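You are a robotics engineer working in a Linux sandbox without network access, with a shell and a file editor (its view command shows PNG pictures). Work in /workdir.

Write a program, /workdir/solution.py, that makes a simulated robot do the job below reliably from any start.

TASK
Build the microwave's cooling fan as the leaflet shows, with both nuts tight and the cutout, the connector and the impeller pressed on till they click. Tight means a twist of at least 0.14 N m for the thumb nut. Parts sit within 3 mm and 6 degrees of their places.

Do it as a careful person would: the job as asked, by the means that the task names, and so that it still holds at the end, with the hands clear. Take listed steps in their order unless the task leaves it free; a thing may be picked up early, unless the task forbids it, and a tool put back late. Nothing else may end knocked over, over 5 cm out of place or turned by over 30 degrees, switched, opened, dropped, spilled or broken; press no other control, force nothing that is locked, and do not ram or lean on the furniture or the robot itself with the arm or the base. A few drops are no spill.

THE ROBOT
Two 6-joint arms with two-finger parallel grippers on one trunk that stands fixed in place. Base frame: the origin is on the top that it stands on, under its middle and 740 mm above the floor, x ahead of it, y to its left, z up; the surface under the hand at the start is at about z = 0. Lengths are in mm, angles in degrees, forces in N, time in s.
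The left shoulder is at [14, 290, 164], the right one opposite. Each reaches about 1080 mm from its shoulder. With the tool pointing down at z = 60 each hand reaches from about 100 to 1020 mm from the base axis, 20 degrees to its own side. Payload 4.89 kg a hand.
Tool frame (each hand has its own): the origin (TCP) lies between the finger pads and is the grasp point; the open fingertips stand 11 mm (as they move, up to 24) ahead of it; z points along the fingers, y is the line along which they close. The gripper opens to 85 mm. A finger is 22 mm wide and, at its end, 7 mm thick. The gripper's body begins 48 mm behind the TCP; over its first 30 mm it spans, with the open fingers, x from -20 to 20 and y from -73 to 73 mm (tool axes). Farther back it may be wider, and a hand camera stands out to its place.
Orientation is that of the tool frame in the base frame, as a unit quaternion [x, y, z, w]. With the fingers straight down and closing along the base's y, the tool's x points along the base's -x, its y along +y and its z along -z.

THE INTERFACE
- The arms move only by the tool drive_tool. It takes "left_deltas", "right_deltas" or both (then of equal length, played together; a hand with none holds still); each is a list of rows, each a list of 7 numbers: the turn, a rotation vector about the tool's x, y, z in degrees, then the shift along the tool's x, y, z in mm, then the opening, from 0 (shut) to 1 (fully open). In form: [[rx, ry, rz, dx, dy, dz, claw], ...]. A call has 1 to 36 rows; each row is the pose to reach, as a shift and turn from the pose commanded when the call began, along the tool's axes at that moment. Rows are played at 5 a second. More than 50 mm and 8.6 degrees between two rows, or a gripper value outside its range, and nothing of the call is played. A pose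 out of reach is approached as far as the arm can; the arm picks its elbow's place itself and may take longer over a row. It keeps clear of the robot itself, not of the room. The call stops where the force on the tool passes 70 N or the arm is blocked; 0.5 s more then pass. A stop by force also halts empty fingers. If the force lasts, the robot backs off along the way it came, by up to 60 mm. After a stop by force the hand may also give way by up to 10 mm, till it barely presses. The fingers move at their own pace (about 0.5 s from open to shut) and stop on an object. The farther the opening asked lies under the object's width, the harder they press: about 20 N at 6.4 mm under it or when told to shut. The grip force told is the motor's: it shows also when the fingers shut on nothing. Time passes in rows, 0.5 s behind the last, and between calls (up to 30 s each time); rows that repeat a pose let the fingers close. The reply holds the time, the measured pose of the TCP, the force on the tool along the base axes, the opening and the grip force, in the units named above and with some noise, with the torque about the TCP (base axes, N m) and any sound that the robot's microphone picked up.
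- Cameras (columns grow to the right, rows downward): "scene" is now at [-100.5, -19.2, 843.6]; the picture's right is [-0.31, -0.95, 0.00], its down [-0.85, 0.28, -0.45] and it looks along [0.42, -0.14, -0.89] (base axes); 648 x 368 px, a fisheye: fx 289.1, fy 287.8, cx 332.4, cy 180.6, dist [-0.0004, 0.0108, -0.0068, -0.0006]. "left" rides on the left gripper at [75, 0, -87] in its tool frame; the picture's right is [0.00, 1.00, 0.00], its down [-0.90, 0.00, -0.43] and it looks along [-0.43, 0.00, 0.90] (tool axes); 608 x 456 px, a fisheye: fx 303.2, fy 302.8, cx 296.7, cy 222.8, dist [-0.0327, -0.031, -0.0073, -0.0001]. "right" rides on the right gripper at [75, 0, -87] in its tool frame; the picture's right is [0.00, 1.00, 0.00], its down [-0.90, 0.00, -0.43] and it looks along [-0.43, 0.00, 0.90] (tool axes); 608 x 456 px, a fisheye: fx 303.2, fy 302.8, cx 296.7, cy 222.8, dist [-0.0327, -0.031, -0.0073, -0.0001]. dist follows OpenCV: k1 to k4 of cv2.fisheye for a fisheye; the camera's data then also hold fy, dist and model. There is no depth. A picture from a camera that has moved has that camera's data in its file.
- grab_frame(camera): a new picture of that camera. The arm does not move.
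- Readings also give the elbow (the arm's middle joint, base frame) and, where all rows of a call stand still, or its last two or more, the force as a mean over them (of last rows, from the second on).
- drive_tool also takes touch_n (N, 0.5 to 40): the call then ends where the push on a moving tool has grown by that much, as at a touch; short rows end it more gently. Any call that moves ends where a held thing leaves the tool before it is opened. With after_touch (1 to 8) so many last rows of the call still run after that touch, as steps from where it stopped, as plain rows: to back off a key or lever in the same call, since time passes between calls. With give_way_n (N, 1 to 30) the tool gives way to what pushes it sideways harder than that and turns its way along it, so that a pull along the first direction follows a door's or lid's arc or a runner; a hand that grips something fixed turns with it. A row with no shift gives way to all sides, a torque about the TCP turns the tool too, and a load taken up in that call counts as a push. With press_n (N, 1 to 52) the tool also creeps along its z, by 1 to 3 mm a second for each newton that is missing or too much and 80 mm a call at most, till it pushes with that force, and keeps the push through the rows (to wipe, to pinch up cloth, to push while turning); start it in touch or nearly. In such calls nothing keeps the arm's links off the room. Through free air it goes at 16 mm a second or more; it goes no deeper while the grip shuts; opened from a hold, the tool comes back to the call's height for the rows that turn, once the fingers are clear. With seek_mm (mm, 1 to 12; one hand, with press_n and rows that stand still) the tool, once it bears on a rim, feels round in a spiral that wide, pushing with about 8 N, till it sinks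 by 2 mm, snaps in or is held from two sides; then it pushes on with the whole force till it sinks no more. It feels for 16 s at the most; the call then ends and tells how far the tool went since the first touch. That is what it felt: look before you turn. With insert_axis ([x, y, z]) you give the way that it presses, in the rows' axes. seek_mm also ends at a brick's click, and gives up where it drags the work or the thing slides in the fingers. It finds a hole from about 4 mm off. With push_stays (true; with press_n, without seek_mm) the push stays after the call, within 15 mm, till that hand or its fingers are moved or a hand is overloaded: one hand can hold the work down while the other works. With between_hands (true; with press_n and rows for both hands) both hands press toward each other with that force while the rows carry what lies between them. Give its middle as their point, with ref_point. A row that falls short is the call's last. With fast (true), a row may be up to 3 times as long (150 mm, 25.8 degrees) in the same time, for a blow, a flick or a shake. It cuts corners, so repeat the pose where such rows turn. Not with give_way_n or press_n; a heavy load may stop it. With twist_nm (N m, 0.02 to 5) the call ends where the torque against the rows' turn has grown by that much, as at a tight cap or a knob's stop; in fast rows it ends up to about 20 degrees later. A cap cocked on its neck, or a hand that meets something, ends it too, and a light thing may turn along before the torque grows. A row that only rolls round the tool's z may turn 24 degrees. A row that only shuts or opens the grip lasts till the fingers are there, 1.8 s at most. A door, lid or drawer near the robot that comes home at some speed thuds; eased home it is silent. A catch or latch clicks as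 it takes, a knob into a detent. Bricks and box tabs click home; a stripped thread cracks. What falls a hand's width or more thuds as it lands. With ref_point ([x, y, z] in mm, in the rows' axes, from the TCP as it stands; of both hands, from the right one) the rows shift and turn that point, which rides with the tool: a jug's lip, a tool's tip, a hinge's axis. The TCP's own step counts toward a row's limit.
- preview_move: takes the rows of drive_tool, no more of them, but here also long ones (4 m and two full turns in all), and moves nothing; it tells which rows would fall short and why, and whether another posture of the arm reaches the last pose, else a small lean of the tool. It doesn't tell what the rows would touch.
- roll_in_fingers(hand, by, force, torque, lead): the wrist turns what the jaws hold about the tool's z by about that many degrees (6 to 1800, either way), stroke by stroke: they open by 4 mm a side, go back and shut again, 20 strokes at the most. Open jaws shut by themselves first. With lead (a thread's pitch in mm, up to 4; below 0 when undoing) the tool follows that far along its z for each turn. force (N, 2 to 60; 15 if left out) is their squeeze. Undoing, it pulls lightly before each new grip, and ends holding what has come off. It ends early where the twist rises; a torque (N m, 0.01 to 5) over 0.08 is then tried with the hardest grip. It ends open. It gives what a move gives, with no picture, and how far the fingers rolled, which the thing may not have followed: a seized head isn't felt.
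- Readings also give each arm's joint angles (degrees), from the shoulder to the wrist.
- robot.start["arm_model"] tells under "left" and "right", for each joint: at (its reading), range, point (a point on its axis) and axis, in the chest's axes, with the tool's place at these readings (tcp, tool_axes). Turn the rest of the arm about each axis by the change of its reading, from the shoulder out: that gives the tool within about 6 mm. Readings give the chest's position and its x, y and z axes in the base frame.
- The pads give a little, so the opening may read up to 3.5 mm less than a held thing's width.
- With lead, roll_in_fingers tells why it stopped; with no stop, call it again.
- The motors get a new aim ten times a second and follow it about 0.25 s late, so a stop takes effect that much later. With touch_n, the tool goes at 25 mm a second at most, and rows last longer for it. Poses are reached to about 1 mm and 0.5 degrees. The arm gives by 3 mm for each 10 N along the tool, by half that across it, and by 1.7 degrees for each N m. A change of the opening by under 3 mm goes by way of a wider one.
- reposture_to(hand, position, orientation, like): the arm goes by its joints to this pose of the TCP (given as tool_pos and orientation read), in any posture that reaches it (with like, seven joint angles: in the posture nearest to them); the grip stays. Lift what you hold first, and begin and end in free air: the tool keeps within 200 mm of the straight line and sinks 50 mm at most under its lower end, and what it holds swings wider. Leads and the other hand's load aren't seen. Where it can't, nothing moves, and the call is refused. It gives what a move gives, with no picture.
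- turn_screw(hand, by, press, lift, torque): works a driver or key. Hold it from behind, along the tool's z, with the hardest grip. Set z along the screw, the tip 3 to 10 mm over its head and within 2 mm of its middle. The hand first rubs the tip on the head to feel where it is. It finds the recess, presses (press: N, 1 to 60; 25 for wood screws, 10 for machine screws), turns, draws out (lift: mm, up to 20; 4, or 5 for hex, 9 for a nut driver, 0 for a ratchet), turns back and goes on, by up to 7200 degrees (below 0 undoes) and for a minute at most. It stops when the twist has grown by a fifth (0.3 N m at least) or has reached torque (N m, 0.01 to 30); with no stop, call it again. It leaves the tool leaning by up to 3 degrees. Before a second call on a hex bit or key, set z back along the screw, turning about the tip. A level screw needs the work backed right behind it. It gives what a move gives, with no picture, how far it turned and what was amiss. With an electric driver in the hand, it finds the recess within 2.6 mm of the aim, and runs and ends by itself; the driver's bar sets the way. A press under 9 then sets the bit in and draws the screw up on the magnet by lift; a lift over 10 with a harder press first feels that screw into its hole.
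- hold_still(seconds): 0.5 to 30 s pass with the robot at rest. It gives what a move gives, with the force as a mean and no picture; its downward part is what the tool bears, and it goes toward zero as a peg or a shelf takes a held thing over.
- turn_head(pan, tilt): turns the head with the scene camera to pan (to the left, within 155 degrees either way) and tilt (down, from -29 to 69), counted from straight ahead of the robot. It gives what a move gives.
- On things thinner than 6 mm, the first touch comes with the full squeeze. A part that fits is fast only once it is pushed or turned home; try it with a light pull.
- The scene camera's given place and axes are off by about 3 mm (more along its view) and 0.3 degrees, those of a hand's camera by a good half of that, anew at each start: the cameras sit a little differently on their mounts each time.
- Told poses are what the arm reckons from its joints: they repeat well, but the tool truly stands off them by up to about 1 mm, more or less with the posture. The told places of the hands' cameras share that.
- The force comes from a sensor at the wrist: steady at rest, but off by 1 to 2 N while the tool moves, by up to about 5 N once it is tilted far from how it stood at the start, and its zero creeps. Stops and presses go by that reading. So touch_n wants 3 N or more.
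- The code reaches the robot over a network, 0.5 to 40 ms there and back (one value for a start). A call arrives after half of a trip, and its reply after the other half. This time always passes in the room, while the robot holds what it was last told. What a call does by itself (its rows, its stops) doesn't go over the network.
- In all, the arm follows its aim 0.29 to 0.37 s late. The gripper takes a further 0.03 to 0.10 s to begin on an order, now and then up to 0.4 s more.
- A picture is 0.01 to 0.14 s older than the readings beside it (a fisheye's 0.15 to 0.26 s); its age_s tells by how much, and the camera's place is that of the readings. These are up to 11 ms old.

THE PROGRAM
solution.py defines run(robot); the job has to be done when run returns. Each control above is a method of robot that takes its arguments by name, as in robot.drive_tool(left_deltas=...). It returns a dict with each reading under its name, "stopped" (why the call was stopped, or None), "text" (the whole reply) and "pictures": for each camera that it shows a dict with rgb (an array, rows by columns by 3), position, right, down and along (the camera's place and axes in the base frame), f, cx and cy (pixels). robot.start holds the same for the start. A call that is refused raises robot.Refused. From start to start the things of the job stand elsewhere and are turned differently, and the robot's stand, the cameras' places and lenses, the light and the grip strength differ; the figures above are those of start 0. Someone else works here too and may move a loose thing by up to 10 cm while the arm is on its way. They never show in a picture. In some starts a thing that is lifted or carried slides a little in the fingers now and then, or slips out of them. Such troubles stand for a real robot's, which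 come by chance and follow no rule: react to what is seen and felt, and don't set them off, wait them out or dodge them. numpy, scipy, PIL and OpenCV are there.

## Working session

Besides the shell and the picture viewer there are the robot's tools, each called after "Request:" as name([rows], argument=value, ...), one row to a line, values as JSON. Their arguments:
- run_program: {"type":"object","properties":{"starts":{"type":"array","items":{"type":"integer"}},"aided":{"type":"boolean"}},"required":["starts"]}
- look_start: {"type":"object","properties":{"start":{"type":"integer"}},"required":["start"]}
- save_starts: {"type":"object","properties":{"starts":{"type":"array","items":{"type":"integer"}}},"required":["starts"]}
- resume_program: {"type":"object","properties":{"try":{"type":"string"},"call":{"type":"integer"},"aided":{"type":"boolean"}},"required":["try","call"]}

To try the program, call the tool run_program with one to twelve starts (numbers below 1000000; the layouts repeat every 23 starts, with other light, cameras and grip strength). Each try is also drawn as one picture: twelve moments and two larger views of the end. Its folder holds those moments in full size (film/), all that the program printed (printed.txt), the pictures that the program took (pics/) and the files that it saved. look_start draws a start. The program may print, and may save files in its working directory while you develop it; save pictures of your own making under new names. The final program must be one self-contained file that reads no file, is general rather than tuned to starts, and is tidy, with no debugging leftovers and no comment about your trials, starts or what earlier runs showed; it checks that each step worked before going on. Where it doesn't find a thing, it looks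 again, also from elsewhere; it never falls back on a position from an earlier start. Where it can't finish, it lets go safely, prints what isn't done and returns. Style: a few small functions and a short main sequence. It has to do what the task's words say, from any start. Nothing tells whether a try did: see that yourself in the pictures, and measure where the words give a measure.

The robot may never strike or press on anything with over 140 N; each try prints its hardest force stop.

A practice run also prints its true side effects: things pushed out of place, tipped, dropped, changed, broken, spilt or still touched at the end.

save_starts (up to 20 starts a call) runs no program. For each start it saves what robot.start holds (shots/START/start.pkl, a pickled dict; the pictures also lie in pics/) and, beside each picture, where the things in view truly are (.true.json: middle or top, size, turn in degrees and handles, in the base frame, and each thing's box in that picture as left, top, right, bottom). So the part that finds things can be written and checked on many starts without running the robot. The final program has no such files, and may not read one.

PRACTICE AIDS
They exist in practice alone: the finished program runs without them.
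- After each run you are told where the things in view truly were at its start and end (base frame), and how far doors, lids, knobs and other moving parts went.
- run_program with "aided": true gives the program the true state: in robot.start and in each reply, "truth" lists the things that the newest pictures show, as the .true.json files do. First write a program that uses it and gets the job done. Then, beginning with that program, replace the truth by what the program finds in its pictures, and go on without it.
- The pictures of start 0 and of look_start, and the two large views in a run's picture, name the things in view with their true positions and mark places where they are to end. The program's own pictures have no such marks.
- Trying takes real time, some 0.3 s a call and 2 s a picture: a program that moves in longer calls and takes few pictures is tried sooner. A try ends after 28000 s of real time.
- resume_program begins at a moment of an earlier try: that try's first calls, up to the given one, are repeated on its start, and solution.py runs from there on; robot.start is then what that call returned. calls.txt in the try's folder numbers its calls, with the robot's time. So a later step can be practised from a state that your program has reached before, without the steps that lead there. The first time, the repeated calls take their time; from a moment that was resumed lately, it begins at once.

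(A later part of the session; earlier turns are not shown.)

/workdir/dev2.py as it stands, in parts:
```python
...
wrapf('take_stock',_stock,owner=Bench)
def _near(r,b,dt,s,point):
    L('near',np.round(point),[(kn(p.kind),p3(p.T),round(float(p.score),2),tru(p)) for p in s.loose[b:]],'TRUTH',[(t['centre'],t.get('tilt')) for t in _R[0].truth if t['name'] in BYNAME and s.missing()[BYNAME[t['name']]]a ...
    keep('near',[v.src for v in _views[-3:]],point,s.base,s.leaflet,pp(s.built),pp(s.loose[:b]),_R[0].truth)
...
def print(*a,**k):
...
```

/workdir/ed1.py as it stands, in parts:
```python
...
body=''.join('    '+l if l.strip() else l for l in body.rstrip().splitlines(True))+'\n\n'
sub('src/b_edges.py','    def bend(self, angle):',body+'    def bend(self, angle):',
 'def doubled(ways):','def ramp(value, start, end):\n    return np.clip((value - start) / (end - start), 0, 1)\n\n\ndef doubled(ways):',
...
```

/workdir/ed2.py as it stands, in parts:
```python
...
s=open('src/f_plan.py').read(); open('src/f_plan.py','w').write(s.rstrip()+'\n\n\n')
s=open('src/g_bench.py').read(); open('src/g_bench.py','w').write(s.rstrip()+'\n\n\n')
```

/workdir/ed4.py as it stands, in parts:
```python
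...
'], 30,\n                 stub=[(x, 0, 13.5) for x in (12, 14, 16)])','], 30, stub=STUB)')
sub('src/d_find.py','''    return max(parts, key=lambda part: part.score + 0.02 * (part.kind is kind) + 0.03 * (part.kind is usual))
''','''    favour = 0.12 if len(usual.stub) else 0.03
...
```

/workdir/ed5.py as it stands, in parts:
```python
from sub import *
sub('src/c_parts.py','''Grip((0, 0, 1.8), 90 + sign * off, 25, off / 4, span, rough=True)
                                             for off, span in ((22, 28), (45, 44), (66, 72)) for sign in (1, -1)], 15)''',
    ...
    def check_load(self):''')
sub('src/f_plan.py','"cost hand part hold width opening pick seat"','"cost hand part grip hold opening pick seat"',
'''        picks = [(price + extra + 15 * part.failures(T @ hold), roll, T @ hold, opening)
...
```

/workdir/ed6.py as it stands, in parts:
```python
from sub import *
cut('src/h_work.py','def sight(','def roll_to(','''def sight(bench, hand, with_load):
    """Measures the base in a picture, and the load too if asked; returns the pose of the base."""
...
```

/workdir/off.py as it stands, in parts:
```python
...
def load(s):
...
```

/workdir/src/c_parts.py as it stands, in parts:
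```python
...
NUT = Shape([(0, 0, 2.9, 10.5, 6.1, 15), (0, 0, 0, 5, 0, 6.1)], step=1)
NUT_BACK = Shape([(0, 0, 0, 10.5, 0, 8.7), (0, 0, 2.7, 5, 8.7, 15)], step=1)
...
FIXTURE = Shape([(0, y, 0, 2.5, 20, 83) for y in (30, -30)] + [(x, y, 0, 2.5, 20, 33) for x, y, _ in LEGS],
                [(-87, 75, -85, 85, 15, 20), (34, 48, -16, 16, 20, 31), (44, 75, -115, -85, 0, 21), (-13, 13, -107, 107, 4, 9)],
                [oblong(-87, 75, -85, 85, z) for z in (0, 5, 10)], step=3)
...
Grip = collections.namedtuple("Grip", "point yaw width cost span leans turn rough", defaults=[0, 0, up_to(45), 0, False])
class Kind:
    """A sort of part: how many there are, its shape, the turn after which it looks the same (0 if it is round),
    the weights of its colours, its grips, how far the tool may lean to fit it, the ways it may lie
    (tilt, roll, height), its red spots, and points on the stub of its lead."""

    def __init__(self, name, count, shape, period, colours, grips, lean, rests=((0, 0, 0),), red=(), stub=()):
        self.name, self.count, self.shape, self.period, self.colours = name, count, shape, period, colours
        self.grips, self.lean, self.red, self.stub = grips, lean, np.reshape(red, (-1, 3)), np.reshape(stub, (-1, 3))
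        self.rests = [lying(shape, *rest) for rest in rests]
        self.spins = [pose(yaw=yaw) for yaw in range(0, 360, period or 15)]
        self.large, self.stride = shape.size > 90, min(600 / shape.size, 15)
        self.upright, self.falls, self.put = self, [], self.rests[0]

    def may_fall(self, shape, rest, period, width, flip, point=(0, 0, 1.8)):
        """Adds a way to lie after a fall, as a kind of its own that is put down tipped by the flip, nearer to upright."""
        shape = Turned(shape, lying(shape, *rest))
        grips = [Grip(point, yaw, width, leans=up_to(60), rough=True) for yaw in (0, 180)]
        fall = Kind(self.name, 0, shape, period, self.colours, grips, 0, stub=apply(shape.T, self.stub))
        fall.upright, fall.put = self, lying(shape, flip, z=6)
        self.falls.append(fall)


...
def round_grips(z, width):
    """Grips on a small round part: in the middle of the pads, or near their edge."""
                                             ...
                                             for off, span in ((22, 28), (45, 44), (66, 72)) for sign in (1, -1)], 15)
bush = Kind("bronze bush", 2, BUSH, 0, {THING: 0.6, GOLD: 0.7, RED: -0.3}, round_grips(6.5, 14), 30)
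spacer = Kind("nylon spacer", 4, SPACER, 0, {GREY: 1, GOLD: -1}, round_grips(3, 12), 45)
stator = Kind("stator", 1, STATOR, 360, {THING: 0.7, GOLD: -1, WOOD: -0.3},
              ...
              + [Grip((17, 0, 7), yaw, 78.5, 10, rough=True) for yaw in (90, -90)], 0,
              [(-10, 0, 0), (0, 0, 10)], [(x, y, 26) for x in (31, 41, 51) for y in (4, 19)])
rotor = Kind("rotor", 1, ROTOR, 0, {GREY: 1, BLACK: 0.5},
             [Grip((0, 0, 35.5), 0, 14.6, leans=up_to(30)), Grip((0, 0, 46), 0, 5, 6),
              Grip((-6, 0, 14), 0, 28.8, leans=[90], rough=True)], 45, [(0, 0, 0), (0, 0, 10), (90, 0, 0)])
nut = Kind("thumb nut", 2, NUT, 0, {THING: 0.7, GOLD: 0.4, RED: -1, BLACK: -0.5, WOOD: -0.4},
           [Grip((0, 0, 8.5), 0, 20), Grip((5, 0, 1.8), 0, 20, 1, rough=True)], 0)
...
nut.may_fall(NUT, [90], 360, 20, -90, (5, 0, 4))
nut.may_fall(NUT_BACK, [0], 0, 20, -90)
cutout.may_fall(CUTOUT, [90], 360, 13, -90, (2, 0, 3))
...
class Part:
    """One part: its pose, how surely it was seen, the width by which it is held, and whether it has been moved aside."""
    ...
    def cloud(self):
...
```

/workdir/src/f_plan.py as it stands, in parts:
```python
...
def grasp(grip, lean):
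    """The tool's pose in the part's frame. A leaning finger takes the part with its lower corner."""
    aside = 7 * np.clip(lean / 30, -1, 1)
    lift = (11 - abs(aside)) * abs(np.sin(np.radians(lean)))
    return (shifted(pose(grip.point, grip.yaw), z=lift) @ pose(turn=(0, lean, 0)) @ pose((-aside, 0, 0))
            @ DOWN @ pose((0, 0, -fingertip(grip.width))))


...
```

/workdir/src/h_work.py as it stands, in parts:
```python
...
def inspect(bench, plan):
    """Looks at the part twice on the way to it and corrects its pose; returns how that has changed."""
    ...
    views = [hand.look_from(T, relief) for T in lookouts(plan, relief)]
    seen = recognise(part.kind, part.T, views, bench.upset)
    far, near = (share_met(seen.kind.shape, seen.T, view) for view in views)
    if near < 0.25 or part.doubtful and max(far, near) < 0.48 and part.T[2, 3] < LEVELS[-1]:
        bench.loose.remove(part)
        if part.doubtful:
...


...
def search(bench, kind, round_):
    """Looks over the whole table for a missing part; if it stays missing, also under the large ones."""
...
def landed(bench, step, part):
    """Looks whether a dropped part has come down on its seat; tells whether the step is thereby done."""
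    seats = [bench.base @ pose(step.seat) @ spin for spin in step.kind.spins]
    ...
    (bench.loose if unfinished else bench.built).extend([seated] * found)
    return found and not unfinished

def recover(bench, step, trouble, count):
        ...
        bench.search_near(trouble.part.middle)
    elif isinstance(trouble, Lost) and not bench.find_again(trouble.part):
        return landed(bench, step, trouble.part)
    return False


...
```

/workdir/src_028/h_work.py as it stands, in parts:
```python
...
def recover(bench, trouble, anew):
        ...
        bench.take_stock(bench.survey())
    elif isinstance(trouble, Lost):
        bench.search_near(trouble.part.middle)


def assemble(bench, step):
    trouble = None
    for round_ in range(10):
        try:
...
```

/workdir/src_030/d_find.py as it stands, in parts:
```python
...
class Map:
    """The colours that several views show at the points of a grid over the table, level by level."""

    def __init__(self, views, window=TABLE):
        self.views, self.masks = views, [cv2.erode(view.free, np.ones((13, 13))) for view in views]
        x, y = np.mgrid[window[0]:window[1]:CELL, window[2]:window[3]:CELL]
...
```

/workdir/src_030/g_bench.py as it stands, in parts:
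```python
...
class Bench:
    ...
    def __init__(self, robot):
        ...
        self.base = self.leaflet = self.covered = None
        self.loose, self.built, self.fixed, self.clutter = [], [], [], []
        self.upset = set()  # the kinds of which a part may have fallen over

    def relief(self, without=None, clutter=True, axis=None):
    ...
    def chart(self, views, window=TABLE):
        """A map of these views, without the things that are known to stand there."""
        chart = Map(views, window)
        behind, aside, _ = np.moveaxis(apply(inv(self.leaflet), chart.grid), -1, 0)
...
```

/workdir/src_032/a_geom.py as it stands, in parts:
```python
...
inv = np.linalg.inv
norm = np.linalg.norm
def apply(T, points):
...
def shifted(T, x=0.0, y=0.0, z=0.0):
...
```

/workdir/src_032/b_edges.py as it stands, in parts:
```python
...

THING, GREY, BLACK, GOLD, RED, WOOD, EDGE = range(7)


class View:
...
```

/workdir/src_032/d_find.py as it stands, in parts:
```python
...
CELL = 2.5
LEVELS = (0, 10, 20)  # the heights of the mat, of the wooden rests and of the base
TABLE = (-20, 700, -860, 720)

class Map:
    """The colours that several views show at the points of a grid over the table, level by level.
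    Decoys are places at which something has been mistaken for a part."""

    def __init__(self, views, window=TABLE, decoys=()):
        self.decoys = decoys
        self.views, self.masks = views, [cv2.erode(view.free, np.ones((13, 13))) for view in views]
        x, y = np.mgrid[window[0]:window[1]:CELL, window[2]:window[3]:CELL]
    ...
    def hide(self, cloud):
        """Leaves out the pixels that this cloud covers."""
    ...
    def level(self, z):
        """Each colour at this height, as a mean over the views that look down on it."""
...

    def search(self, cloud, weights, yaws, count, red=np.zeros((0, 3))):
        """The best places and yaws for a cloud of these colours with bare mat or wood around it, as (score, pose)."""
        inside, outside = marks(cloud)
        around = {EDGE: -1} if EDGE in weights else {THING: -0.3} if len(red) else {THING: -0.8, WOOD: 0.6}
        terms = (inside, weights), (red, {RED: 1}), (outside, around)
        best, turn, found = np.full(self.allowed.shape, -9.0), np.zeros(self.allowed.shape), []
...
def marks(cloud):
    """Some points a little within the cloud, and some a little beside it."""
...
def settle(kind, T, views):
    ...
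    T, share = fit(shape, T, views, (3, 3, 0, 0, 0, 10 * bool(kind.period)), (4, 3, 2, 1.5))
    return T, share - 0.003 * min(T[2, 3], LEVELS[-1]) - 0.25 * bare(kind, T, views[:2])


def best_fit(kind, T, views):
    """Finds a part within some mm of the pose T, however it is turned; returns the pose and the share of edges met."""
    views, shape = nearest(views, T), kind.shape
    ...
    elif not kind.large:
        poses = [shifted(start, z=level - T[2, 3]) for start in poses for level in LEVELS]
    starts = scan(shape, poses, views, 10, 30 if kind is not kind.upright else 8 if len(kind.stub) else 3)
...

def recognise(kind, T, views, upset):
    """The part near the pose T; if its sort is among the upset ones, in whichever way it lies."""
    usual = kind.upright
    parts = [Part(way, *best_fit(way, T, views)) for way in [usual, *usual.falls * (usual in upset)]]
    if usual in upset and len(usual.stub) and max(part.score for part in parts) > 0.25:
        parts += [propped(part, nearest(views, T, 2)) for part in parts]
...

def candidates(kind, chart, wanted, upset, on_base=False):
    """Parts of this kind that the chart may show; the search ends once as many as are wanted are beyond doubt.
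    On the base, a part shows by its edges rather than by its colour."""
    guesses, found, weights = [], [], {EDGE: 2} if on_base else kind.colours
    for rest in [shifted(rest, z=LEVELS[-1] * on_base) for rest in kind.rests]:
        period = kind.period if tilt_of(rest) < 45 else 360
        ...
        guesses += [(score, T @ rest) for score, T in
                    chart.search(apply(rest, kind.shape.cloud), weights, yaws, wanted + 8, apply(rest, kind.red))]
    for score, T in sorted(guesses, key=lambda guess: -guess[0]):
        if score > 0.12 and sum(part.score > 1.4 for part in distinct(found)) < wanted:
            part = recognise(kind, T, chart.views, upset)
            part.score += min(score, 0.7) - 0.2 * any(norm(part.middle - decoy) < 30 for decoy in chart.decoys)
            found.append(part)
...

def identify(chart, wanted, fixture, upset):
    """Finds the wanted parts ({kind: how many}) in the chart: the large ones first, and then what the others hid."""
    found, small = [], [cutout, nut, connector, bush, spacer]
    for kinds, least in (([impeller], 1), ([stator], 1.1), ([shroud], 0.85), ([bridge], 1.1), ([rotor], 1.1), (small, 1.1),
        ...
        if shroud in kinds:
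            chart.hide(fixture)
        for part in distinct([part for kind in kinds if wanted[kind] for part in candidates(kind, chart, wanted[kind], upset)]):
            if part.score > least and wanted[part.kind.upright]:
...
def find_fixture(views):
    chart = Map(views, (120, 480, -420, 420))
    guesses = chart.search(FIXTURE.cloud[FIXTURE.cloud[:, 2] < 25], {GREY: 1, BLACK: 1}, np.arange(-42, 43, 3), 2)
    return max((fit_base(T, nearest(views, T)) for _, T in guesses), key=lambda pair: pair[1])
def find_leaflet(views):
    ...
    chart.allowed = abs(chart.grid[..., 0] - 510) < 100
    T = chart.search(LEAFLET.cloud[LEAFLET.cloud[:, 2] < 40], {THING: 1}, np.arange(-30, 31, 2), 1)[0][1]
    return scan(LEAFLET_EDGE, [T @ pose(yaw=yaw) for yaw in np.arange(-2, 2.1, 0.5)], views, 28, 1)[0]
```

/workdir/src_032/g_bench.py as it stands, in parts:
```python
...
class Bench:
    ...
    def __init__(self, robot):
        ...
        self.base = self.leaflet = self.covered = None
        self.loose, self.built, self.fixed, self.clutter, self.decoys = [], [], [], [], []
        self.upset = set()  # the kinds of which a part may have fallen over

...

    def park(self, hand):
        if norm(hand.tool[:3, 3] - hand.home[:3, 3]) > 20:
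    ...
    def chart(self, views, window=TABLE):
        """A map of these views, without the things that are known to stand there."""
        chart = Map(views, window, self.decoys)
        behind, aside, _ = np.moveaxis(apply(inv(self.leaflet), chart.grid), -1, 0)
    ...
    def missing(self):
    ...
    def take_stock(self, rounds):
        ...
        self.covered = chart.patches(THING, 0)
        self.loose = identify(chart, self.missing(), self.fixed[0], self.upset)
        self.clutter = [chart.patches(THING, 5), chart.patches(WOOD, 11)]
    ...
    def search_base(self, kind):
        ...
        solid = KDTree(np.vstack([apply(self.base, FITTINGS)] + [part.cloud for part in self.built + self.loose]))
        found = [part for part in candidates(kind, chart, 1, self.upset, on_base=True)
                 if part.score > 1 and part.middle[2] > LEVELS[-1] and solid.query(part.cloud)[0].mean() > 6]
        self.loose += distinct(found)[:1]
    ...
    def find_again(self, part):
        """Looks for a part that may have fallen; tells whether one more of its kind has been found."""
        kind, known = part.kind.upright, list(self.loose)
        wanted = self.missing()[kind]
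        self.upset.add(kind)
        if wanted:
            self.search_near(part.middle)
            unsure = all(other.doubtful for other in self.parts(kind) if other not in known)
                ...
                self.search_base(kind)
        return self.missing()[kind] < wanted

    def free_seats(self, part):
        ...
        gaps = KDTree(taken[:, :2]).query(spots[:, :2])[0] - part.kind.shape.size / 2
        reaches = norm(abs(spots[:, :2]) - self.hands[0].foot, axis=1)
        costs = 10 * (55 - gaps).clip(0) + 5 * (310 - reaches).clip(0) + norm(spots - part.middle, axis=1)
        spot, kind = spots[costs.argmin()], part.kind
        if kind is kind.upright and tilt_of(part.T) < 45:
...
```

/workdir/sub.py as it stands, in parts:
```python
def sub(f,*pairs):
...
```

View /workdir/v/w.png

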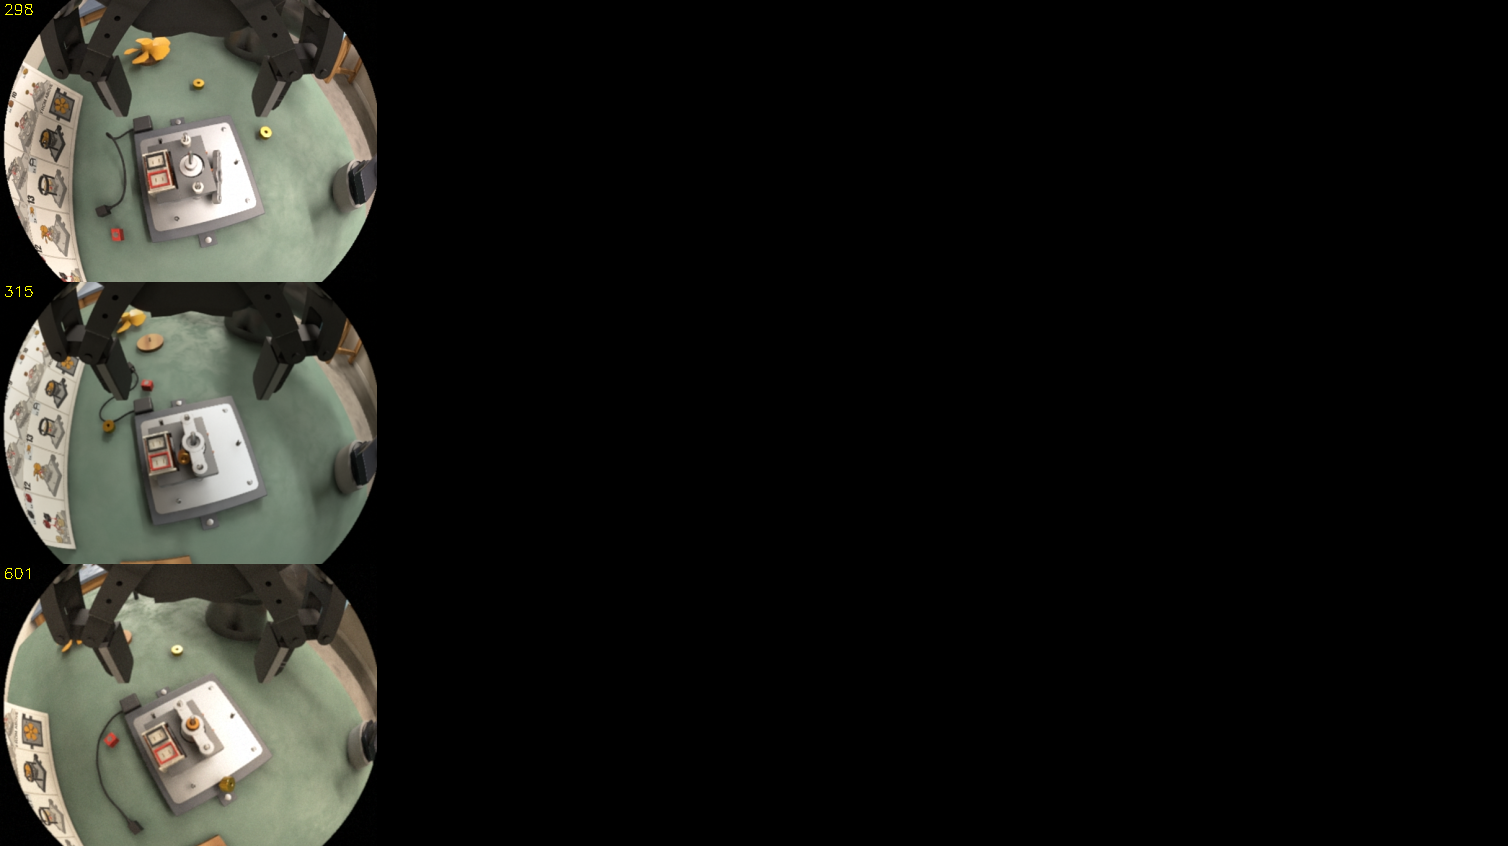

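```bash
cd /workdir; python3 - <<'E' | head -40
import pickle,glob,numpy as np,json
for s in range(23):
    log,truth=pickle.load(open(f'sv/{s}.pkl','rb'))
    print(s,[(t['name'],t['centre'],t.get('yaw')) for t in truth if t['name'] in('motor rest',)][:1],end='; ')
print()
for f in sorted(glob.glob('runs/035_start109/kept/*seen.pkl'))[:12]:
    t=pickle.load(open(f,'rb'))[-1]; print(f[-13:],[(x['centre'],x['yaw']) for x in t if x['name']=='motor rest'])
E
for f in runs/0{27,28,30,31,32,35}_start*/log.txt; do awk -v f=$f '/INJECT/{inj=1} /shut/{t=$2; p=$0; inj=0} /slipped/{if(!inj){sl=1; dt=$2-t; k=$6" "$5}} sl&&/near/{print substr(f,6,12), k, dt, substr($0,1,150); sl=0}' $f; done | sed -E 's/ +/ /g' | cut -c1-190 | head -30
```

```text
0 []; 1 []; 2 []; 3 [('motor rest', [392.0, 102.0, 13.0], -88.0)]; 4 [('motor rest', [388.0, 115.0, 13.0], -90.0)]; 5 []; 6 []; 7 [('motor rest', [384.0, 177.0, 13.0], -94.0)]; 8 [('motor rest', [375.0, 197.0, 13.0], -97.0)]; 9 [('motor rest', [388.0, 115.0, 13.0], -90.0)]; 10 []; 11 [('motor rest', [388.0, 115.0, 13.0], -90.0)]; 12 [('motor rest', [388.0, 15.0, 13.0], -90.0)]; 13 [('motor rest', [388.0, 15.0, 13.0], -90.0)]; 14 [('motor rest', [414.0, 317.0, 13.0], -99.0)]; 15 [('motor rest', [388.0, 15.0, 13.0], -90.0)]; 16 []; 17 [('motor rest', [286.0, 173.0, 13.0], -66.0)]; 18 []; 19 [('motor rest', [388.0, 115.0, 13.0], -90.0)]; 20 [('motor rest', [388.0, 115.0, 13.0], -90.0)]; 21 [('motor rest', [343.0, 275.0, 13.0], -62.0)]; 22 []; 
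0075_seen.pkl [([286.0, 173.0, 13.0], -66.0)]
0100_seen.pkl [([286.0, 173.0, 13.0], -66.0)]
0124_seen.pkl [([286.0, 173.0, 13.0], -66.0)]
0147_seen.pkl [([286.0, 173.0, 13.0], -66.0)]
0171_seen.pkl [([286.0, 173.0, 13.0], -66.0)]
0197_seen.pkl [([286.0, 172.0, 13.0], -66.0)]
0221_seen.pkl [([286.0, 172.0, 13.0], -66.0)]
0244_seen.pkl [([286.0, 172.0, 13.0], -66.0)]
0268_seen.pkl [([286.0, 172.0, 13.0], -66.0)]
0357_seen.pkl []
0437_seen.pkl [([286.0, 172.0, 13.0], -66.0)]
0515_seen.pkl [([286.0, 172.0, 13.0], -66.0)]
027_start11/ has impeller 5 82 164 near [423. 327. 57.] [('impeller', '[432. 316.4 -0.4] y101 t0.6', np.float32(1.59), 'true-est [-2.5 -0.7 0.4] tilt 0 dyaw 18')] TRUTH [
027_start11/ bridge bearing 3 152 301 near [246. -58. 94.] [('bearing bridge', '[163.9 38.2 -0. ] y75 t0.0', np.float64(1.37), 'true-est [0.1 0.8 0. ] tilt 180 dyaw 0')] TRUT
027_start23/ nut thumb 1 350 582 near [ 303. -209. 22.] [('thumb nut', '[ 303.3 -209.3 -0. ] y0 t0.0', np.float64(1.55), 'true-est [-0.3 1.3 0.5] tilt 0')] TRUTH [('t
027_start23/ nut thumb 3 422 739 near [ 345. -235. 45.] [('thumb nut', '[ 211.6 -257.7 -0. ] y0 t0.0', np.float64(1.62), 'true-est [-0.6 1.7 0.5] tilt 0')] TRUTH [('t
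028_start21/ has rotor 7 198 341 near [296. -20. 89.] [] TRUTH []
028_start21/ nut thumb 5 443 770 near [296. -49. 106.] [('thumb nut', '[190.4 -67. -0. ] y0 t0.0', np.float64(1.53), 'true-est [-0.4 -1. 0.5] tilt 0')] TRUTH [('thumb n
030_start11/ nut thumb 4 523 897 near [ 295. -304. 48.] [('nut#0', '[ 187.1 -290.2 -0. ] y50 t0.0', 1.35, 'true-est [-0.1 1.2 -0.5] tilt 90 dyaw 180')] TRUTH []
031_start103 cutout thermal 5 539 978 near [ 224. -244. 49.] [('cutout', '[ 87.6 -251. 0. ] y-102 t0.0', 1.51, 'true-est [0.4 1. 0.1] tilt 0 dyaw 2')] TRUTH []
032_start94/ bridge bearing 4 298 472 near [ 96. 290. 15.] [('bridge', '[ 99.8 303.3 -0. ] y45 t0.0', 1.44, 'true-est [-0.8 0.7 0. ] tilt 0 dyaw -0')] TRUTH []
032_start96/ has rotor 5 252 419 near [ 295. -118. 139.] [('rotor', '[278.9 10.4 12. ] y47 t87.3', 1.31, 'true-est [ 0.4 -0.4 1.2] tilt 90')] TRUTH []
032_start99/ nut thumb 2 361 574 near [ 134. -160. 22.] [('nut', '[ 125.7 -150.8 -0. ] y-0 t0.0', 1.43, 'true-est [ 0.3 -1.2 1.5] tilt 51')] TRUTH []
035_start96/ nut thumb 5 570 920 near [244. -96. 96.] [('nut', '[ 128.9 -128.6 -0. ] y0 t0.0', 1.61, 'true-est [1.1 1.6 0.5] tilt 0')] TRUTH []
035_start96/ nut thumb 5 644 1081 near [ 440. -280. 46.] [('nut', '[ 464. -255.4 -0. ] y0 t0.0', 1.33, 'true-est [2. 0.4 0.5] tilt 180')] TRUTH []
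```

```bash
cd /workdir; cat > ed7.py <<'E'
from sub import *
sub('src/f_plan.py','aside = 7 * np.clip(lean / 30, -1, 1)','aside = 9 * np.clip(lean / 20, -1, 1)')
sub('src/c_parts.py','Grip((-6, 0, 14), 0, 28.8','Grip((-6, 0, 14), 0, 28.8',
'''round_grips(6.5, 14), 30)''','''
            round_grips(6.5, 14) + [Grip((0, 0, 2), 0, 14, -3, rough=True)], 15, around={THING: -0.8, WOOD: 0.3})''',
'RED: -0.3}, \n','RED: -0.3},\n',
'''[(-10, 0, 0), (0, 0, 10)], [(x, y, 26) for x in (31, 41, 51) for y in (4, 19)])''',
'''[(-10, 0, 0), (0, 0, 10)], [(x, y, 26) for x in (31, 41, 51) for y in (4, 19)], around={THING: -0.3})''',
'''(tilt, roll, height), its red spots, and points on the stub of its lead."""''','''(tilt, roll, height), its red spots, points on the stub of its lead, and the weights of the colours around it."""''',
'red=(), stub=()):','red=(), stub=(), around=None):',
'''        self.rests = [lying''','''        self.around = around or {THING: -0.8, WOOD: 0.6}
        self.rests = [lying''',
'''nut.may_fall(NUT_BACK''','''nut.may_fall(NUT, [48], 360, 20, -48, (2, 0, 4))
nut.may_fall(NUT_BACK''')
sub('src/d_find.py','''LEVELS = (0, 10, 20)  # the heights of the mat, of the wooden rests and of the base
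''','''MAT, REST, PLATE = 0, 10, 20  # the heights on which a part may lie
''','''level by level.
    Decoys are places at which something has been mistaken for a part."""

    def __init__(self, views, window=TABLE, decoys=()):
        self.decoys = decoys
''','''level by level."""

    def __init__(self, views, window=TABLE):
''','''    def search(self, cloud, weights, yaws, count, red=np.zeros((0, 3))):
        """The best places and yaws for a cloud of these colours with bare mat or wood around it, as (score, pose)."""
        inside, outside = marks(cloud)
        around = {EDGE: -1} if EDGE in weights else {THING: -0.3} if len(red) else {THING: -0.8, WOOD: 0.6}
''','''    def search(self, cloud, weights, around, yaws, count, red=np.zeros((0, 3))):
        """The best places and yaws for a cloud with these colours within it and around it, as (score, pose)."""
        inside, outside = marks(cloud)
''','share - 0.003 * min(T[2, 3], LEVELS[-1])','share - 0.003 * min(T[2, 3], PLATE)',
'''def best_fit(kind, T, views):
    """Finds a part within some mm of the pose T, however it is turned; returns the pose and the share of edges met."""''',
'''def best_fit(kind, T, views, levels):
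    """Finds a part within some mm of the pose T, however it is turned, and on one of the levels if it is small;
    returns the pose and the share of edges met."""''','for level in LEVELS]','for level in levels]',
'''def recognise(kind, T, views, upset):
    """The part near the pose T; if its sort is among the upset ones, in whichever way it lies."""
    usual = kind.upright
    parts = [Part(way, *best_fit(way, T, views)) for way in [usual, *usual.falls * (usual in upset)]]
    if usual in upset and''','''def recognise(bench, kind, T, views):
    """The part near the pose T; if one of its sort may have fallen, in whichever way it lies."""
    usual, upset = kind.upright, kind.upright in bench.upset
    parts = [Part(way, *best_fit(way, T, views, bench.levels(T))) for way in [usual, *usual.falls * upset]]
    if upset and''','def candidates(kind, chart, wanted, upset, on_base=False):','def candidates(bench, kind, chart, wanted, on_base=False):',
'''    guesses, found, weights = [], [], {EDGE: 2} if on_base else kind.colours
    for rest in [shifted(rest, z=LEVELS[-1] * on_base)''','''    guesses, found, weights = [], [], ({EDGE: 2}, {EDGE: -1}) if on_base else (kind.colours, kind.around)
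    for rest in [shifted(rest, z=PLATE * on_base)''','kind.shape.cloud), weights, yaws','kind.shape.cloud), *weights, yaws',
'recognise(kind, T, chart.views, upset)','recognise(bench, kind, T, chart.views)','in chart.decoys','in bench.decoys',
'''def identify(chart, wanted, fixture, upset):
    """Finds the wanted parts ({kind: how many}) in the chart: the large ones first, and then what the others hid."""
    found, small = [], [''','''def identify(bench, chart):
    """Finds the missing parts in the chart: the large ones first, and then what the others hid."""
    found, wanted, small = [], bench.missing(), [''','chart.hide(fixture)','chart.hide(bench.fixed[0])',
'candidates(kind, chart, wanted[kind], upset)','candidates(bench, kind, chart, wanted[kind])',
'''    guesses = chart.search(FIXTURE.cloud[FIXTURE.cloud[:, 2] < 25], {GREY: 1, BLACK: 1}, np.arange(-42, 43, 3), 2)''',
'''    guesses = chart.search(FIXTURE.cloud[FIXTURE.cloud[:, 2] < 25], {GREY: 1, BLACK: 1}, BARE, np.arange(-42, 43, 3), 2)''',
'{THING: 1}, np.arange(-30','{THING: 1}, BARE, np.arange(-30')
sub('src/c_parts.py','around=None):','around=BARE):','''        self.around = around or {THING: -0.8, WOOD: 0.6}
''','','self.upright, self.falls, self.put = self, [], self.rests[0]','self.upright, self.falls, self.put, self.around = self, [], self.rests[0], around')
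sub('src/b_edges.py','''EDGE = range(7)
''','''EDGE = range(7)
BARE = {THING: -0.8, WOOD: 0.6}  # weights of these colours that favour bare mat or wood
''')
sub('src/g_bench.py','''        self.loose, self.built, self.fixed, self.clutter, self.decoys = [], [], [], [], []
''','''        self.loose, self.built, self.fixed, self.clutter = [], [], [], []
        self.decoys = []  # places at which something has been mistaken for a part
''','Map(views, window, self.decoys)','Map(views, window)','identify(chart, self.missing(), self.fixed[0], self.upset)','identify(self, chart)',
'candidates(kind, chart, 1, self.upset, on_base=True)','candidates(self, kind, chart, 1, on_base=True)','> LEVELS[-1]','> PLATE',
'''    def park(self, hand):''','''    def levels(self, T):
        """The heights on which a small part at about this pose can lie."""
        beyond = max(abs(apply(inv(self.base), T[:3, 3])[:2] - (-6, 0)) - (81, 85))
        return [MAT, REST] * int(beyond > -8) + [PLATE] * int(beyond < 12)

    def park(self, hand):''',
'''        reaches = norm(abs(spots[:, :2]) - self.hands[0].foot, axis=1)
        costs = 10 * (55 - gaps).clip(0) + 5 * (310 - reaches).clip(0) + norm(spots - part.middle, axis=1)
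''','''        reaches = [norm(spots[:, :2] - hand.foot, axis=1) for hand in self.hands]
        awkward = (335 - np.minimum(*reaches)).clip(0) + (reaches[int(self.base[1, 3] < 0)] - 760).clip(0) * (abs(self.base[1, 3]) > 150)
        costs = 10 * (55 - gaps).clip(0) + 5 * awkward + norm(spots - part.middle, axis=1)
''')
sub('src/h_work.py','recognise(part.kind, part.T, views, bench.upset)','recognise(bench, part.kind, part.T, views)','< LEVELS[-1]','< PLATE',
'''    elif isinstance(trouble, Lost) and not bench.find_again(trouble.part):
        return landed(bench, step, trouble.part)
    return False
''','''    elif isinstance(trouble, Lost):
        found = bench.find_again(trouble.part)
        if all(part.score < 1.42 for part in found) and landed(bench, step, trouble.part):
            bench.loose = [part for part in bench.loose if part not in found]
            return step.kind is not nut and not step.clicks
    return False
''','''    """Looks whether a dropped part has come down on its seat; tells whether the step is thereby done."""''',
'''    """Tells whether a dropped part has come down on its seat. One that has yet to be made fast there counts as loose."""''',
'return found and not unfinished','return found')
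sub('src/g_bench.py','''        """Looks for a part that may have fallen; tells whether one more of its kind has been found."""
        kind, known = part.kind.upright, list(self.loose)
        wanted = self.missing()[kind]
        self.upset.add(kind)
        if wanted:
''','''        """Looks for a part that may have fallen; returns the parts of its kind that are newly found."""
        kind, known = part.kind.upright, list(self.loose)
        self.upset.add(kind)
        if self.missing()[kind]:
''','return self.missing()[kind] < wanted','return [other for other in self.parts(kind) if other not in known]')
E
python3 ed7.py; grep -n "LEVELS" src/*.py; cat e9.py e12.py v1.py
```

```text
exec(open('/workdir/v1.py').read())
cv2.setNumThreads(1)
ALL=[]
_c=candidates
def candidates(*a):
    r=_c(*a); ALL.extend(r); return r
def one(s):
    srcs,ms,B,Lf,tr=pickle.load(open(f'ds/{s}.pkl','rb')); t0=time.time(); ALL.clear()
    b=Bench.__new__(Bench); b.base,b.leaflet,b.loose,b.built,b.upset,b.decoys=B,Lf,[],[],set(),[]; b.fixed=[apply(B,FIXTURE.cloud),apply(Lf,LEAFLET.cloud)]
    b.hands=[type('H',(),{'mount':m}) for m in ms]; b.take_stock([[V(x) for x in l] for l in srcs])
    tr=[t for t in tr if t['name'] in BYNAME]; used=set(); o=''; lo=9
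    for t in tr:
        c=[p for p in b.loose if p.kind.name==t['name'] and norm(middle_of(p)[:2]-t['centre'][:2])<(16 if p.kind is shroud else 12)]
        if not c: o+=f" MISS {t['name']}{t['centre']}"+''.join(f"[{p.kind.name} {p.score:.2f}]" for p in ALL if norm(middle_of(p)[:2]-t['centre'][:2])<12); continue
        p=c[0]; used.add(id(p)); dy=abs(wrap(yaw_of(p.T)-t['yaw']-90,p.kind.period)) if p.kind.period and t['tilt']<45 and p.kind is not impeller else 0
        e=(p.score,norm(middle_of(p)-t['centre']),dy,tilt_of(p.T),t['tilt']); lo=min(lo,p.score)
        if e[1]>(15 if p.kind is shroud else 5) or dy>6 or abs(e[3]-e[4])>3 or p.score<1.15: o+=f" off {t['name']}{np.array(e)}"
    o+=''.join(f" FALSE {p.kind.name}{p.T[:2,3]}{p.score:.2f}" for p in b.loose if id(p) not in used)
    fr=sorted([p for p in ALL if all(norm(middle_of(p)[:2]-t['centre'][:2])>16 for t in tr if t['name']==p.kind.name)],key=lambda p:-p.score)[:2]
    import resource
    print(s,len(tr),o,'| low %.2f rej'%lo,[(p.kind.name.split()[-1],p.middle[:2].round().tolist(),round(float(p.score),2)) for p in fr],'%.0fs'%(time.time()-t0),resource.getrusage(0).ru_maxrss//1000,'MB',flush=True)
    return b,tr
if __name__=='__main__' and sys.argv[1:]:
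    for s in sys.argv[1:]: one(s)
exec(open('/workdir/e9.py').read().split("if __name__")[0])
st=pickle.load(open('shots/0/start.pkl','rb'))
class R: start=st
for s in sys.argv[1:]:
    if os.path.exists(f'ds/b{s}.pkl'): x=pickle.load(open(f'ds/b{s}.pkl','rb'))
    else:
        b,tr=one(s); x=(b.base,b.leaflet,b.covered,b.fixed,b.clutter,[(p.kind.name,p.T) for p in b.loose]); pickle.dump(x,open(f'ds/b{s}.pkl','wb'))
    b=Bench(R); b.base,b.leaflet,b.covered,b.fixed,b.clutter=x[:5]; b.loose=[Part(BYNAME[n],T) for n,T in x[5]]; o=f'{s}:'
    Bench.use=lambda s,h:h; feasible=lambda p,r:True
    for step in STEPS:
        parts=[p for p in b.loose if p.kind is step.kind]
        if not parts: continue
        for p in b.loose:
            if step is STEPS[0] and gap_between(p,apply(b.base,STATOR.cloud))<16: o+=f' CLEAR {p.kind.name}'
        p=choose(b,parts,[b.base@pose(step.seat)],True); tag=''
        if not p:
            tag='ASIDE'; p=next(filter(None,(choose(b,[q],b.free_seats(q)[0],False) for q in parts)),None)
        if not p: o+=f' NONE {step.name}{parts[0].middle.round()}'; b.loose.remove(parts[0])
        else:
            b.loose.remove(p.part); tl=lambda T:tilt_of(T@DOWN)
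            if tag or p.cost>22 or tl(p.seat@p.hold)>20: o+=f' |{tag} {step.kind.name.split()[-1]}({p.pick[0,3]:.0f},{p.pick[1,3]:.0f}) c{p.cost:.0f} t{tl(p.pick):.0f}/{tl(p.seat@p.hold):.0f}'
        b.built.append(Part(step.kind,b.base@pose(step.seat)))
    print(o,flush=True)
exec(open('/workdir/off.py').read())
def V(src): return View(*src)
def ld(run,pat): return [pickle.load(open(f,'rb')) for f in sorted(glob.glob(f'/workdir/runs/{run}/kept/{pat}'))]
```

```bash
cd /workdir; python3 - <<'E'
from sub import *
sub('src/g_bench.py',' * (abs(self.base[1, 3]) > 150)','')
sub('dev2.py',"def _near(r,b,dt,s,point):","def _near(r,b,dt,s,point):")
E
cat off.py | head -20; ls ds | head -60 | tr '\n' ' '; export OMP_NUM_THREADS=1; (python3 e9.py 0 1 2 3 4 5 6 7 8 9 10 11 > o1.txt 2>&1 &  python3 e9.py 12 13 14 15 16 17 18 19 20 21 22 > o2.txt 2>&1; wait); cat o1.txt o2.txt | cut -c1-200 | head -40
```

```text
import pickle,glob,sys,time
exec(''.join(open(f).read() for f in sorted(glob.glob('/workdir/src/[a-y]_*.py'))))
exec(open('/workdir/dev.py').read())
import cv
def load(s):
    log,truth=pickle.load(open(f'/workdir/sv/{s}.pkl','rb'))
    return [View(p,tool=t,opening=o) for _,p,t,o in log],truth
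0.pkl 1.pkl 10.pkl 11.pkl 110.pkl 16.pkl 17.pkl 18.pkl 19.pkl 2.pkl 20.pkl 21.pkl 3.pkl 35.pkl 4.pkl 48.pkl 5.pkl 54.pkl 56.pkl 6.pkl 7.pkl 8.pkl 9.pkl b0.pkl b1.pkl b10.pkl b11.pkl b2.pkl b20.pkl b3.pkl b4.pkl b5.pkl b6.pkl b7.pkl b8.pkl b9.pkl slide.pkl 
Still running in the background as job /tmp/bash_jobs.1000/6e606fa81761 (pid 434).
```

```bash
cd /workdir; export OMP_NUM_THREADS=1; (python3 e12.py 0 1 2 3 4 5 6 7 8 9 10 11 > o1.txt 2>&1 &  python3 e12.py 12 13 14 15 16 17 18 19 20 21 22 > o2.txt 2>&1; wait); cat o1.txt o2.txt | cut -c1-260 | head -40
```

```text
0: | bush(245,320) c33 t15/15 |ASIDE stator(333,52) c19 t3/18 |ASIDE nut(194,-261) c12 t15/15
1: |ASIDE bridge(128,295) c44 t45/45 |ASIDE nut(155,-260) c15 t15/15 |ASIDE impeller(230,-437) c17 t30/30
2: |ASIDE stator(293,412) c14 t5/5 |ASIDE bridge(95,293) c42 t45/45 | shroud(161,-222) c23 t63/15
3: | bridge(182,244) c29 t15/15 |ASIDE bridge(113,280) c19 t30/30 |ASIDE nut(79,-296) c24 t45/45 |ASIDE cutout(138,-298) c28 t30/30
4: CLEAR impeller |ASIDE bridge(271,181) c27 t15/15 |ASIDE bridge(170,350) c26 t30/30 |ASIDE bush(144,292) c15 t30/30 |ASIDE nut(197,-286) c14 t15/15
5: |ASIDE bridge(75,278) c29 t45/45 |ASIDE nut(266,-409) c12 t15/15 |ASIDE nut(100,-190) c10 t15/15 |ASIDE cutout(131,-309) c27 t30/30
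6:
7: |ASIDE stator(232,397) c19 t26/25 | spacer(186,432) c22 t30/30 | spacer(561,143) c23 t0/0 | bush(183,289) c23 t15/15
8: |ASIDE nut(89,-305) c27 t45/45
9: |ASIDE stator(129,199) c10 t6/5 | spacer(150,326) c26 t30/30 |ASIDE nut(44,-235) c16 t15/15
10: NONE the rotor[235. 355.  15.] |ASIDE nut(154,-225) c11 t15/15
11: CLEAR impeller | bush(218,321) c37 t15/15 | spacer(93,291) c23 t30/30 NONE the upper right spacer[409. -87.   6.] |ASIDE bush(135,296) c16 t30/30 |ASIDE nut(175,-320) c18 t30/30 |ASIDE cutout(61,-294) c34 t30/30
Traceback (most recent call last):
  File "/workdir/e12.py", line 7, in <module>
    b,tr=one(s); x=(b.base,b.leaflet,b.covered,b.fixed,b.clutter,[(p.kind.name,p.T) for p in b.loose]); pickle.dump(x,open(f'ds/b{s}.pkl','wb'))
         ~~~^^^
  File "<string>", line 8, in one
FileNotFoundError: [Errno 2] No such file or directory: 'ds/12.pkl'
```

```bash
cd /workdir; cat /tmp/bash_jobs.1000/6e606fa81761/stdout | tail -n +9 | cut -c1-200 | head -30; ps aux --sort=-%cpu | head -5 | cut -c1-150
```

```text
1: |ASIDE bridge(128,295) c44 t45/45 |ASIDE nut(155,-260) c15 t15/15 |ASIDE impeller(230,-437) c17 t30/30

Traceback (most recent call last):
  File "/workdir/e12.py", line 7, in <module>
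    b,tr=one(s); x=(b.base,b.leaflet,b.covered,b.fixed,b.clutter,[(p.kind.name,p.T) for p in b.loose]); pickle.dump(x,open(f'ds/b{s}.pkl','wb'))
         ~~~^^^
  File "<string>", line 8, in one
FileNotFoundError: [Errno 2] No such file or directory: 'ds/12.pkl'
USER       PID %CPU %MEM    VSZ   RSS TTY      STAT START   TIME COMMAND
root         1  0.6  0.3  67936 14852 ?        S<Ll Dec23   6:14 /process_api --firecracker-init --addr 0.0.0.0:2024 --max-ws-buffer-size 32768 --bloc
root     14912  0.4  0.0      0     0 ?        I    Dec23   3:26 [kdamond.0]
root        51  0.0  0.0      0     0 ?        S    Dec23   0:53 [kswapd0]
```

```bash
cd /workdir; awk 'length>120{print FILENAME":"FNR":"length": "$0}' src/*.py | sed 's/src\///' | cut -c1-175; python3 -m pyflakes --version 2>&1 | head -1
```

```text
b_edges.py:68:121:         self.points, self.cloud, self.middle = (apply(T, points) for points in (shape.points, shape.cloud, shape.middle))
b_edges.py:94:122:     half = [(11, y, y + 7.5, tip - 38, tip), (11, y + 7, y + 14, tip - 45, tip - 18), (14, y, y + 32, tip - 58, tip - 33),
b_edges.py:141:127:         thing = np.max([ramp(red + blue, 0.04, 0.17), ramp(red, 0.08, 0.2), ramp(red, 0.03, 0.1) * ramp(light, 0.25, 0.45)], 0)
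b_edges.py:147:124:         return (255 * np.dstack([thing, plain - black, black, gold, ruby, wood, norm(self.grain, axis=2)])).astype(np.uint8)
c_parts.py:4:127:                            ((57.8, 61.8, 0), (-69.8, 61.8, 90), (-69.8, -61.8, 180), (57.8, -61.8, 270))] + [[(66, 61.8, 20)]])
c_parts.py:5:123: BASE = Shape(boxes=[(-86.8, 74.8, -84.6, 84.6, 0, 17.5), (34.4, 48.1, -15.8, 15.8, 20, 31)], lines=[PLATE_OUTLINE], step=3)
c_parts.py:12:122: STATOR = Shape(boxes=[(-22, 50, -38, 38, 0, 16), (25.3, 56.3, 22.4, 25, -8.5, 23.7), (25.3, 56.3, -25, -22.4, -8.5, 23.7),
c_parts.py:13:127:                       (27, 54, -22.6, 22.6, -6, 23.7), (29.7, 52.5, 2.5, 20.5, 23.7, 28), (29.7, 52.5, -20.5, -2.5, 23.7, 28)],
c_parts.py:23:123:          ((13, -28, 14.2), (46.5, -27.1, 14.3), (56.3, -13.6, 17.8), (56.3, 13.6, 24.8), (46.5, 27.1, 28.1), (13, 28, 28))]
c_parts.py:33:128:                 [(-87, 75, -85, 85, 15, 20), (34, 48, -16, 16, 20, 31), (44, 75, -115, -85, 0, 21), (-13, 13, -107, 107, 4, 9)],
c_parts.py:35:127: FITTINGS = np.vstack([FIXTURE.cloud[FIXTURE.cloud[:, 2] > 21.5]] + [circle(x, y, 3, 21) for x in (54, -66) for y in (58, -58)])
c_parts.py:43:124:     """The shape rolled about its axis, tipped about y, turned, and laid on the height z with its middle over the origin."""
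c_parts.py:55:121: Grip = collections.namedtuple("Grip", "point yaw width cost span leans turn rough", defaults=[0, 0, up_to(45), 0, False])
c_parts.py:63:123:     def __init__(self, name, count, shape, period, colours, grips, lean, rests=((0, 0, 0),), red=(), stub=(), around=BARE):
c_parts.py:72:122:         """Adds a way to lie after a fall, as a kind of its own that is put down tipped by the flip, nearer to upright."""
c_parts.py:106:126:                  [way for grip in (Grip((0, 0, 7), 0, 13), Grip((0, 0, 7), 180, 13)) for way in (grip, *askew(grip, 25, 20))],
c_parts.py:110:137: impeller = Kind("impeller", 1, IMPELLER, 72, {GOLD: 0.6, THING: 0.5, WOOD: -0.3}, [Grip((0, 0, 31), yaw, 26) for yaw in (0, 24, 48)], 15,
c_parts.py:133:121:     """One part: its pose, how surely it was seen, the width by which it is held, and whether it has been moved aside."""
d_find.py:34:125:                 steep = height / np.sqrt((self.grid[:, :1, 0] - x) ** 2 + (self.grid[:1, :, 1] - y) ** 2 + height ** 2) - 0.5
d_find.py:40:122:             self.levels[z] = np.pad(np.moveaxis(total / weights, 2, 0).astype(np.uint8), ((0, 0), (100, 100), (100, 100)))
d_find.py:49:123:         return sum(total * np.float32(weight / 255 / max(len(points), 1)) for total, weight in zip(sums, weights.values()))
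d_find.py:76:123:         gaps = np.minimum(gaps, norm(points - picked[-1], axis=1)) if len(picked) > 1 else norm(points - picked[0], axis=1)
d_find.py:95:124:     """The share of the points on the stub of a lead at which some view shows a greener or lighter shade than the part's."""
d_find.py:103:124:         signs += [sign * view.sees(pixels[1:]) for sign in (ramp(2 * green - red - blue, 0.1, 0.25), ramp(green, 0.6, 0.9))]
d_find.py:127:123:         poses = [middle @ pose(yaw=yaw) @ inv(middle) @ start for start in poses[::3] for yaw in (-8, 0, 8, 172, 180, 188)]
d_find.py:185:123:     for kinds, least in (([impeller], 1), ([stator], 1.1), ([shroud], 0.85), ([bridge], 1.1), ([rotor], 1.1), (small, 1.1),
d_find.py:189:128:         for part in distinct([part for kind in kinds if wanted[kind] for part in candidates(bench, kind, chart, wanted[kind])]):
e_hand.py:193:126:         points = [*hand_points(round(self.aim)), *hand_points(round(self.opening))] + ([self.load.cloud] if self.load else [])
f_plan.py:18:132:     if tool[2, 2] > -0.45 or norm(tool[:2, 3] - hand.foot * (1, -1)) < 320 or gap < 106 or not 200 < reach < 800 or abs(roll) > 160:
f_plan.py:20:121:     return abs(roll) / 100 + norm(lean) / 5 + max(reach - 450, 0) / 50 + max(250 - reach, 0) / 10 + max(130 - gap, 0) / 2
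f_plan.py:44:125:                  for opening, extra in zip(openings, (0, 6)) for price, roll, T in rated(hand, turned, hold, opening, relief)
f_plan.py:46:129:         puts = rated(hand, [seat @ spin for seat in seats for spin in kind.spins], hold, grip.width + 7, relief) if picks else []
f_plan.py:61:132:     return [plan.hand.above(plan.pick @ pose((0, 0, -back), turn), relief) for back, turn in ((60, np.copysign(60, roll)), (25, 0))]
g_bench.py:4:139: SURVEYS = [[(390, 690, 280, 150), (330, 590, 280, 100), (420, 400, 260, 0), (420, 110, 260, 0), (220, 110, 260, 10), (270, 240, 260, 100)],
g_bench.py:5:138:            [(385, 690, 300, 120), (330, 600, 300, 20), (400, 300, 260, 90), (400, 40, 260, 90), (210, 70, 260, 90), (290, 280, 260, -20)]]
g_bench.py:78:131:         chart.allowed = ((behind < 0) | (abs(aside) > 225)) & (abs(chart.grid - (310, self.base[1, 3], 0)) < (310, 630, 1)).all(-1)
g_bench.py:79:121:         for cloud in [self.fixed[1]] + [post.cloud for post in POSTS] + [part.cloud for part in self.built + self.loose]:
g_bench.py:112:122:         chart = self.chart(self.round_base(self.hands[int(middle[1] < 0)]), np.repeat(middle, 2) + (-110, 110, -110, 110))
h_work.py:98:123:     """Sets the load down on one of the seats, on a free spot, or else where it came from, as is best for a part on a lead.
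h_work.py:101:125:     groups = seats, [hand.origin @ load.T] * (load.kind is connector), *bench.free_seats(Part(load.kind, hand.tool @ load.T))
h_work.py:104:125:     seat = next((T for T in options if hand.can_reach(hand.route(hand.tool, T @ inv(load.T), relief))), hand.origin @ load.T)
h_work.py:197:123:     """Brings the load to the pose T. The connector comes in level from beyond the coil, so that its lead trails behind."""
h_work.py:240:123:     return hand.drive([hand.tool] + [hand.tool @ pose(yaw=turn * k / count) for k in range(count + 1)], opening, **options)
h_work.py:244:125:     """Tightens the nut between the fingers, which begin and end clear of the shaft; tells whether the torque was reached."""
h_work.py:331:121:     """Tells whether a dropped part has come down on its seat. One that has yet to be made fast there counts as loose."""
python3.13: No module named pyflakes
```

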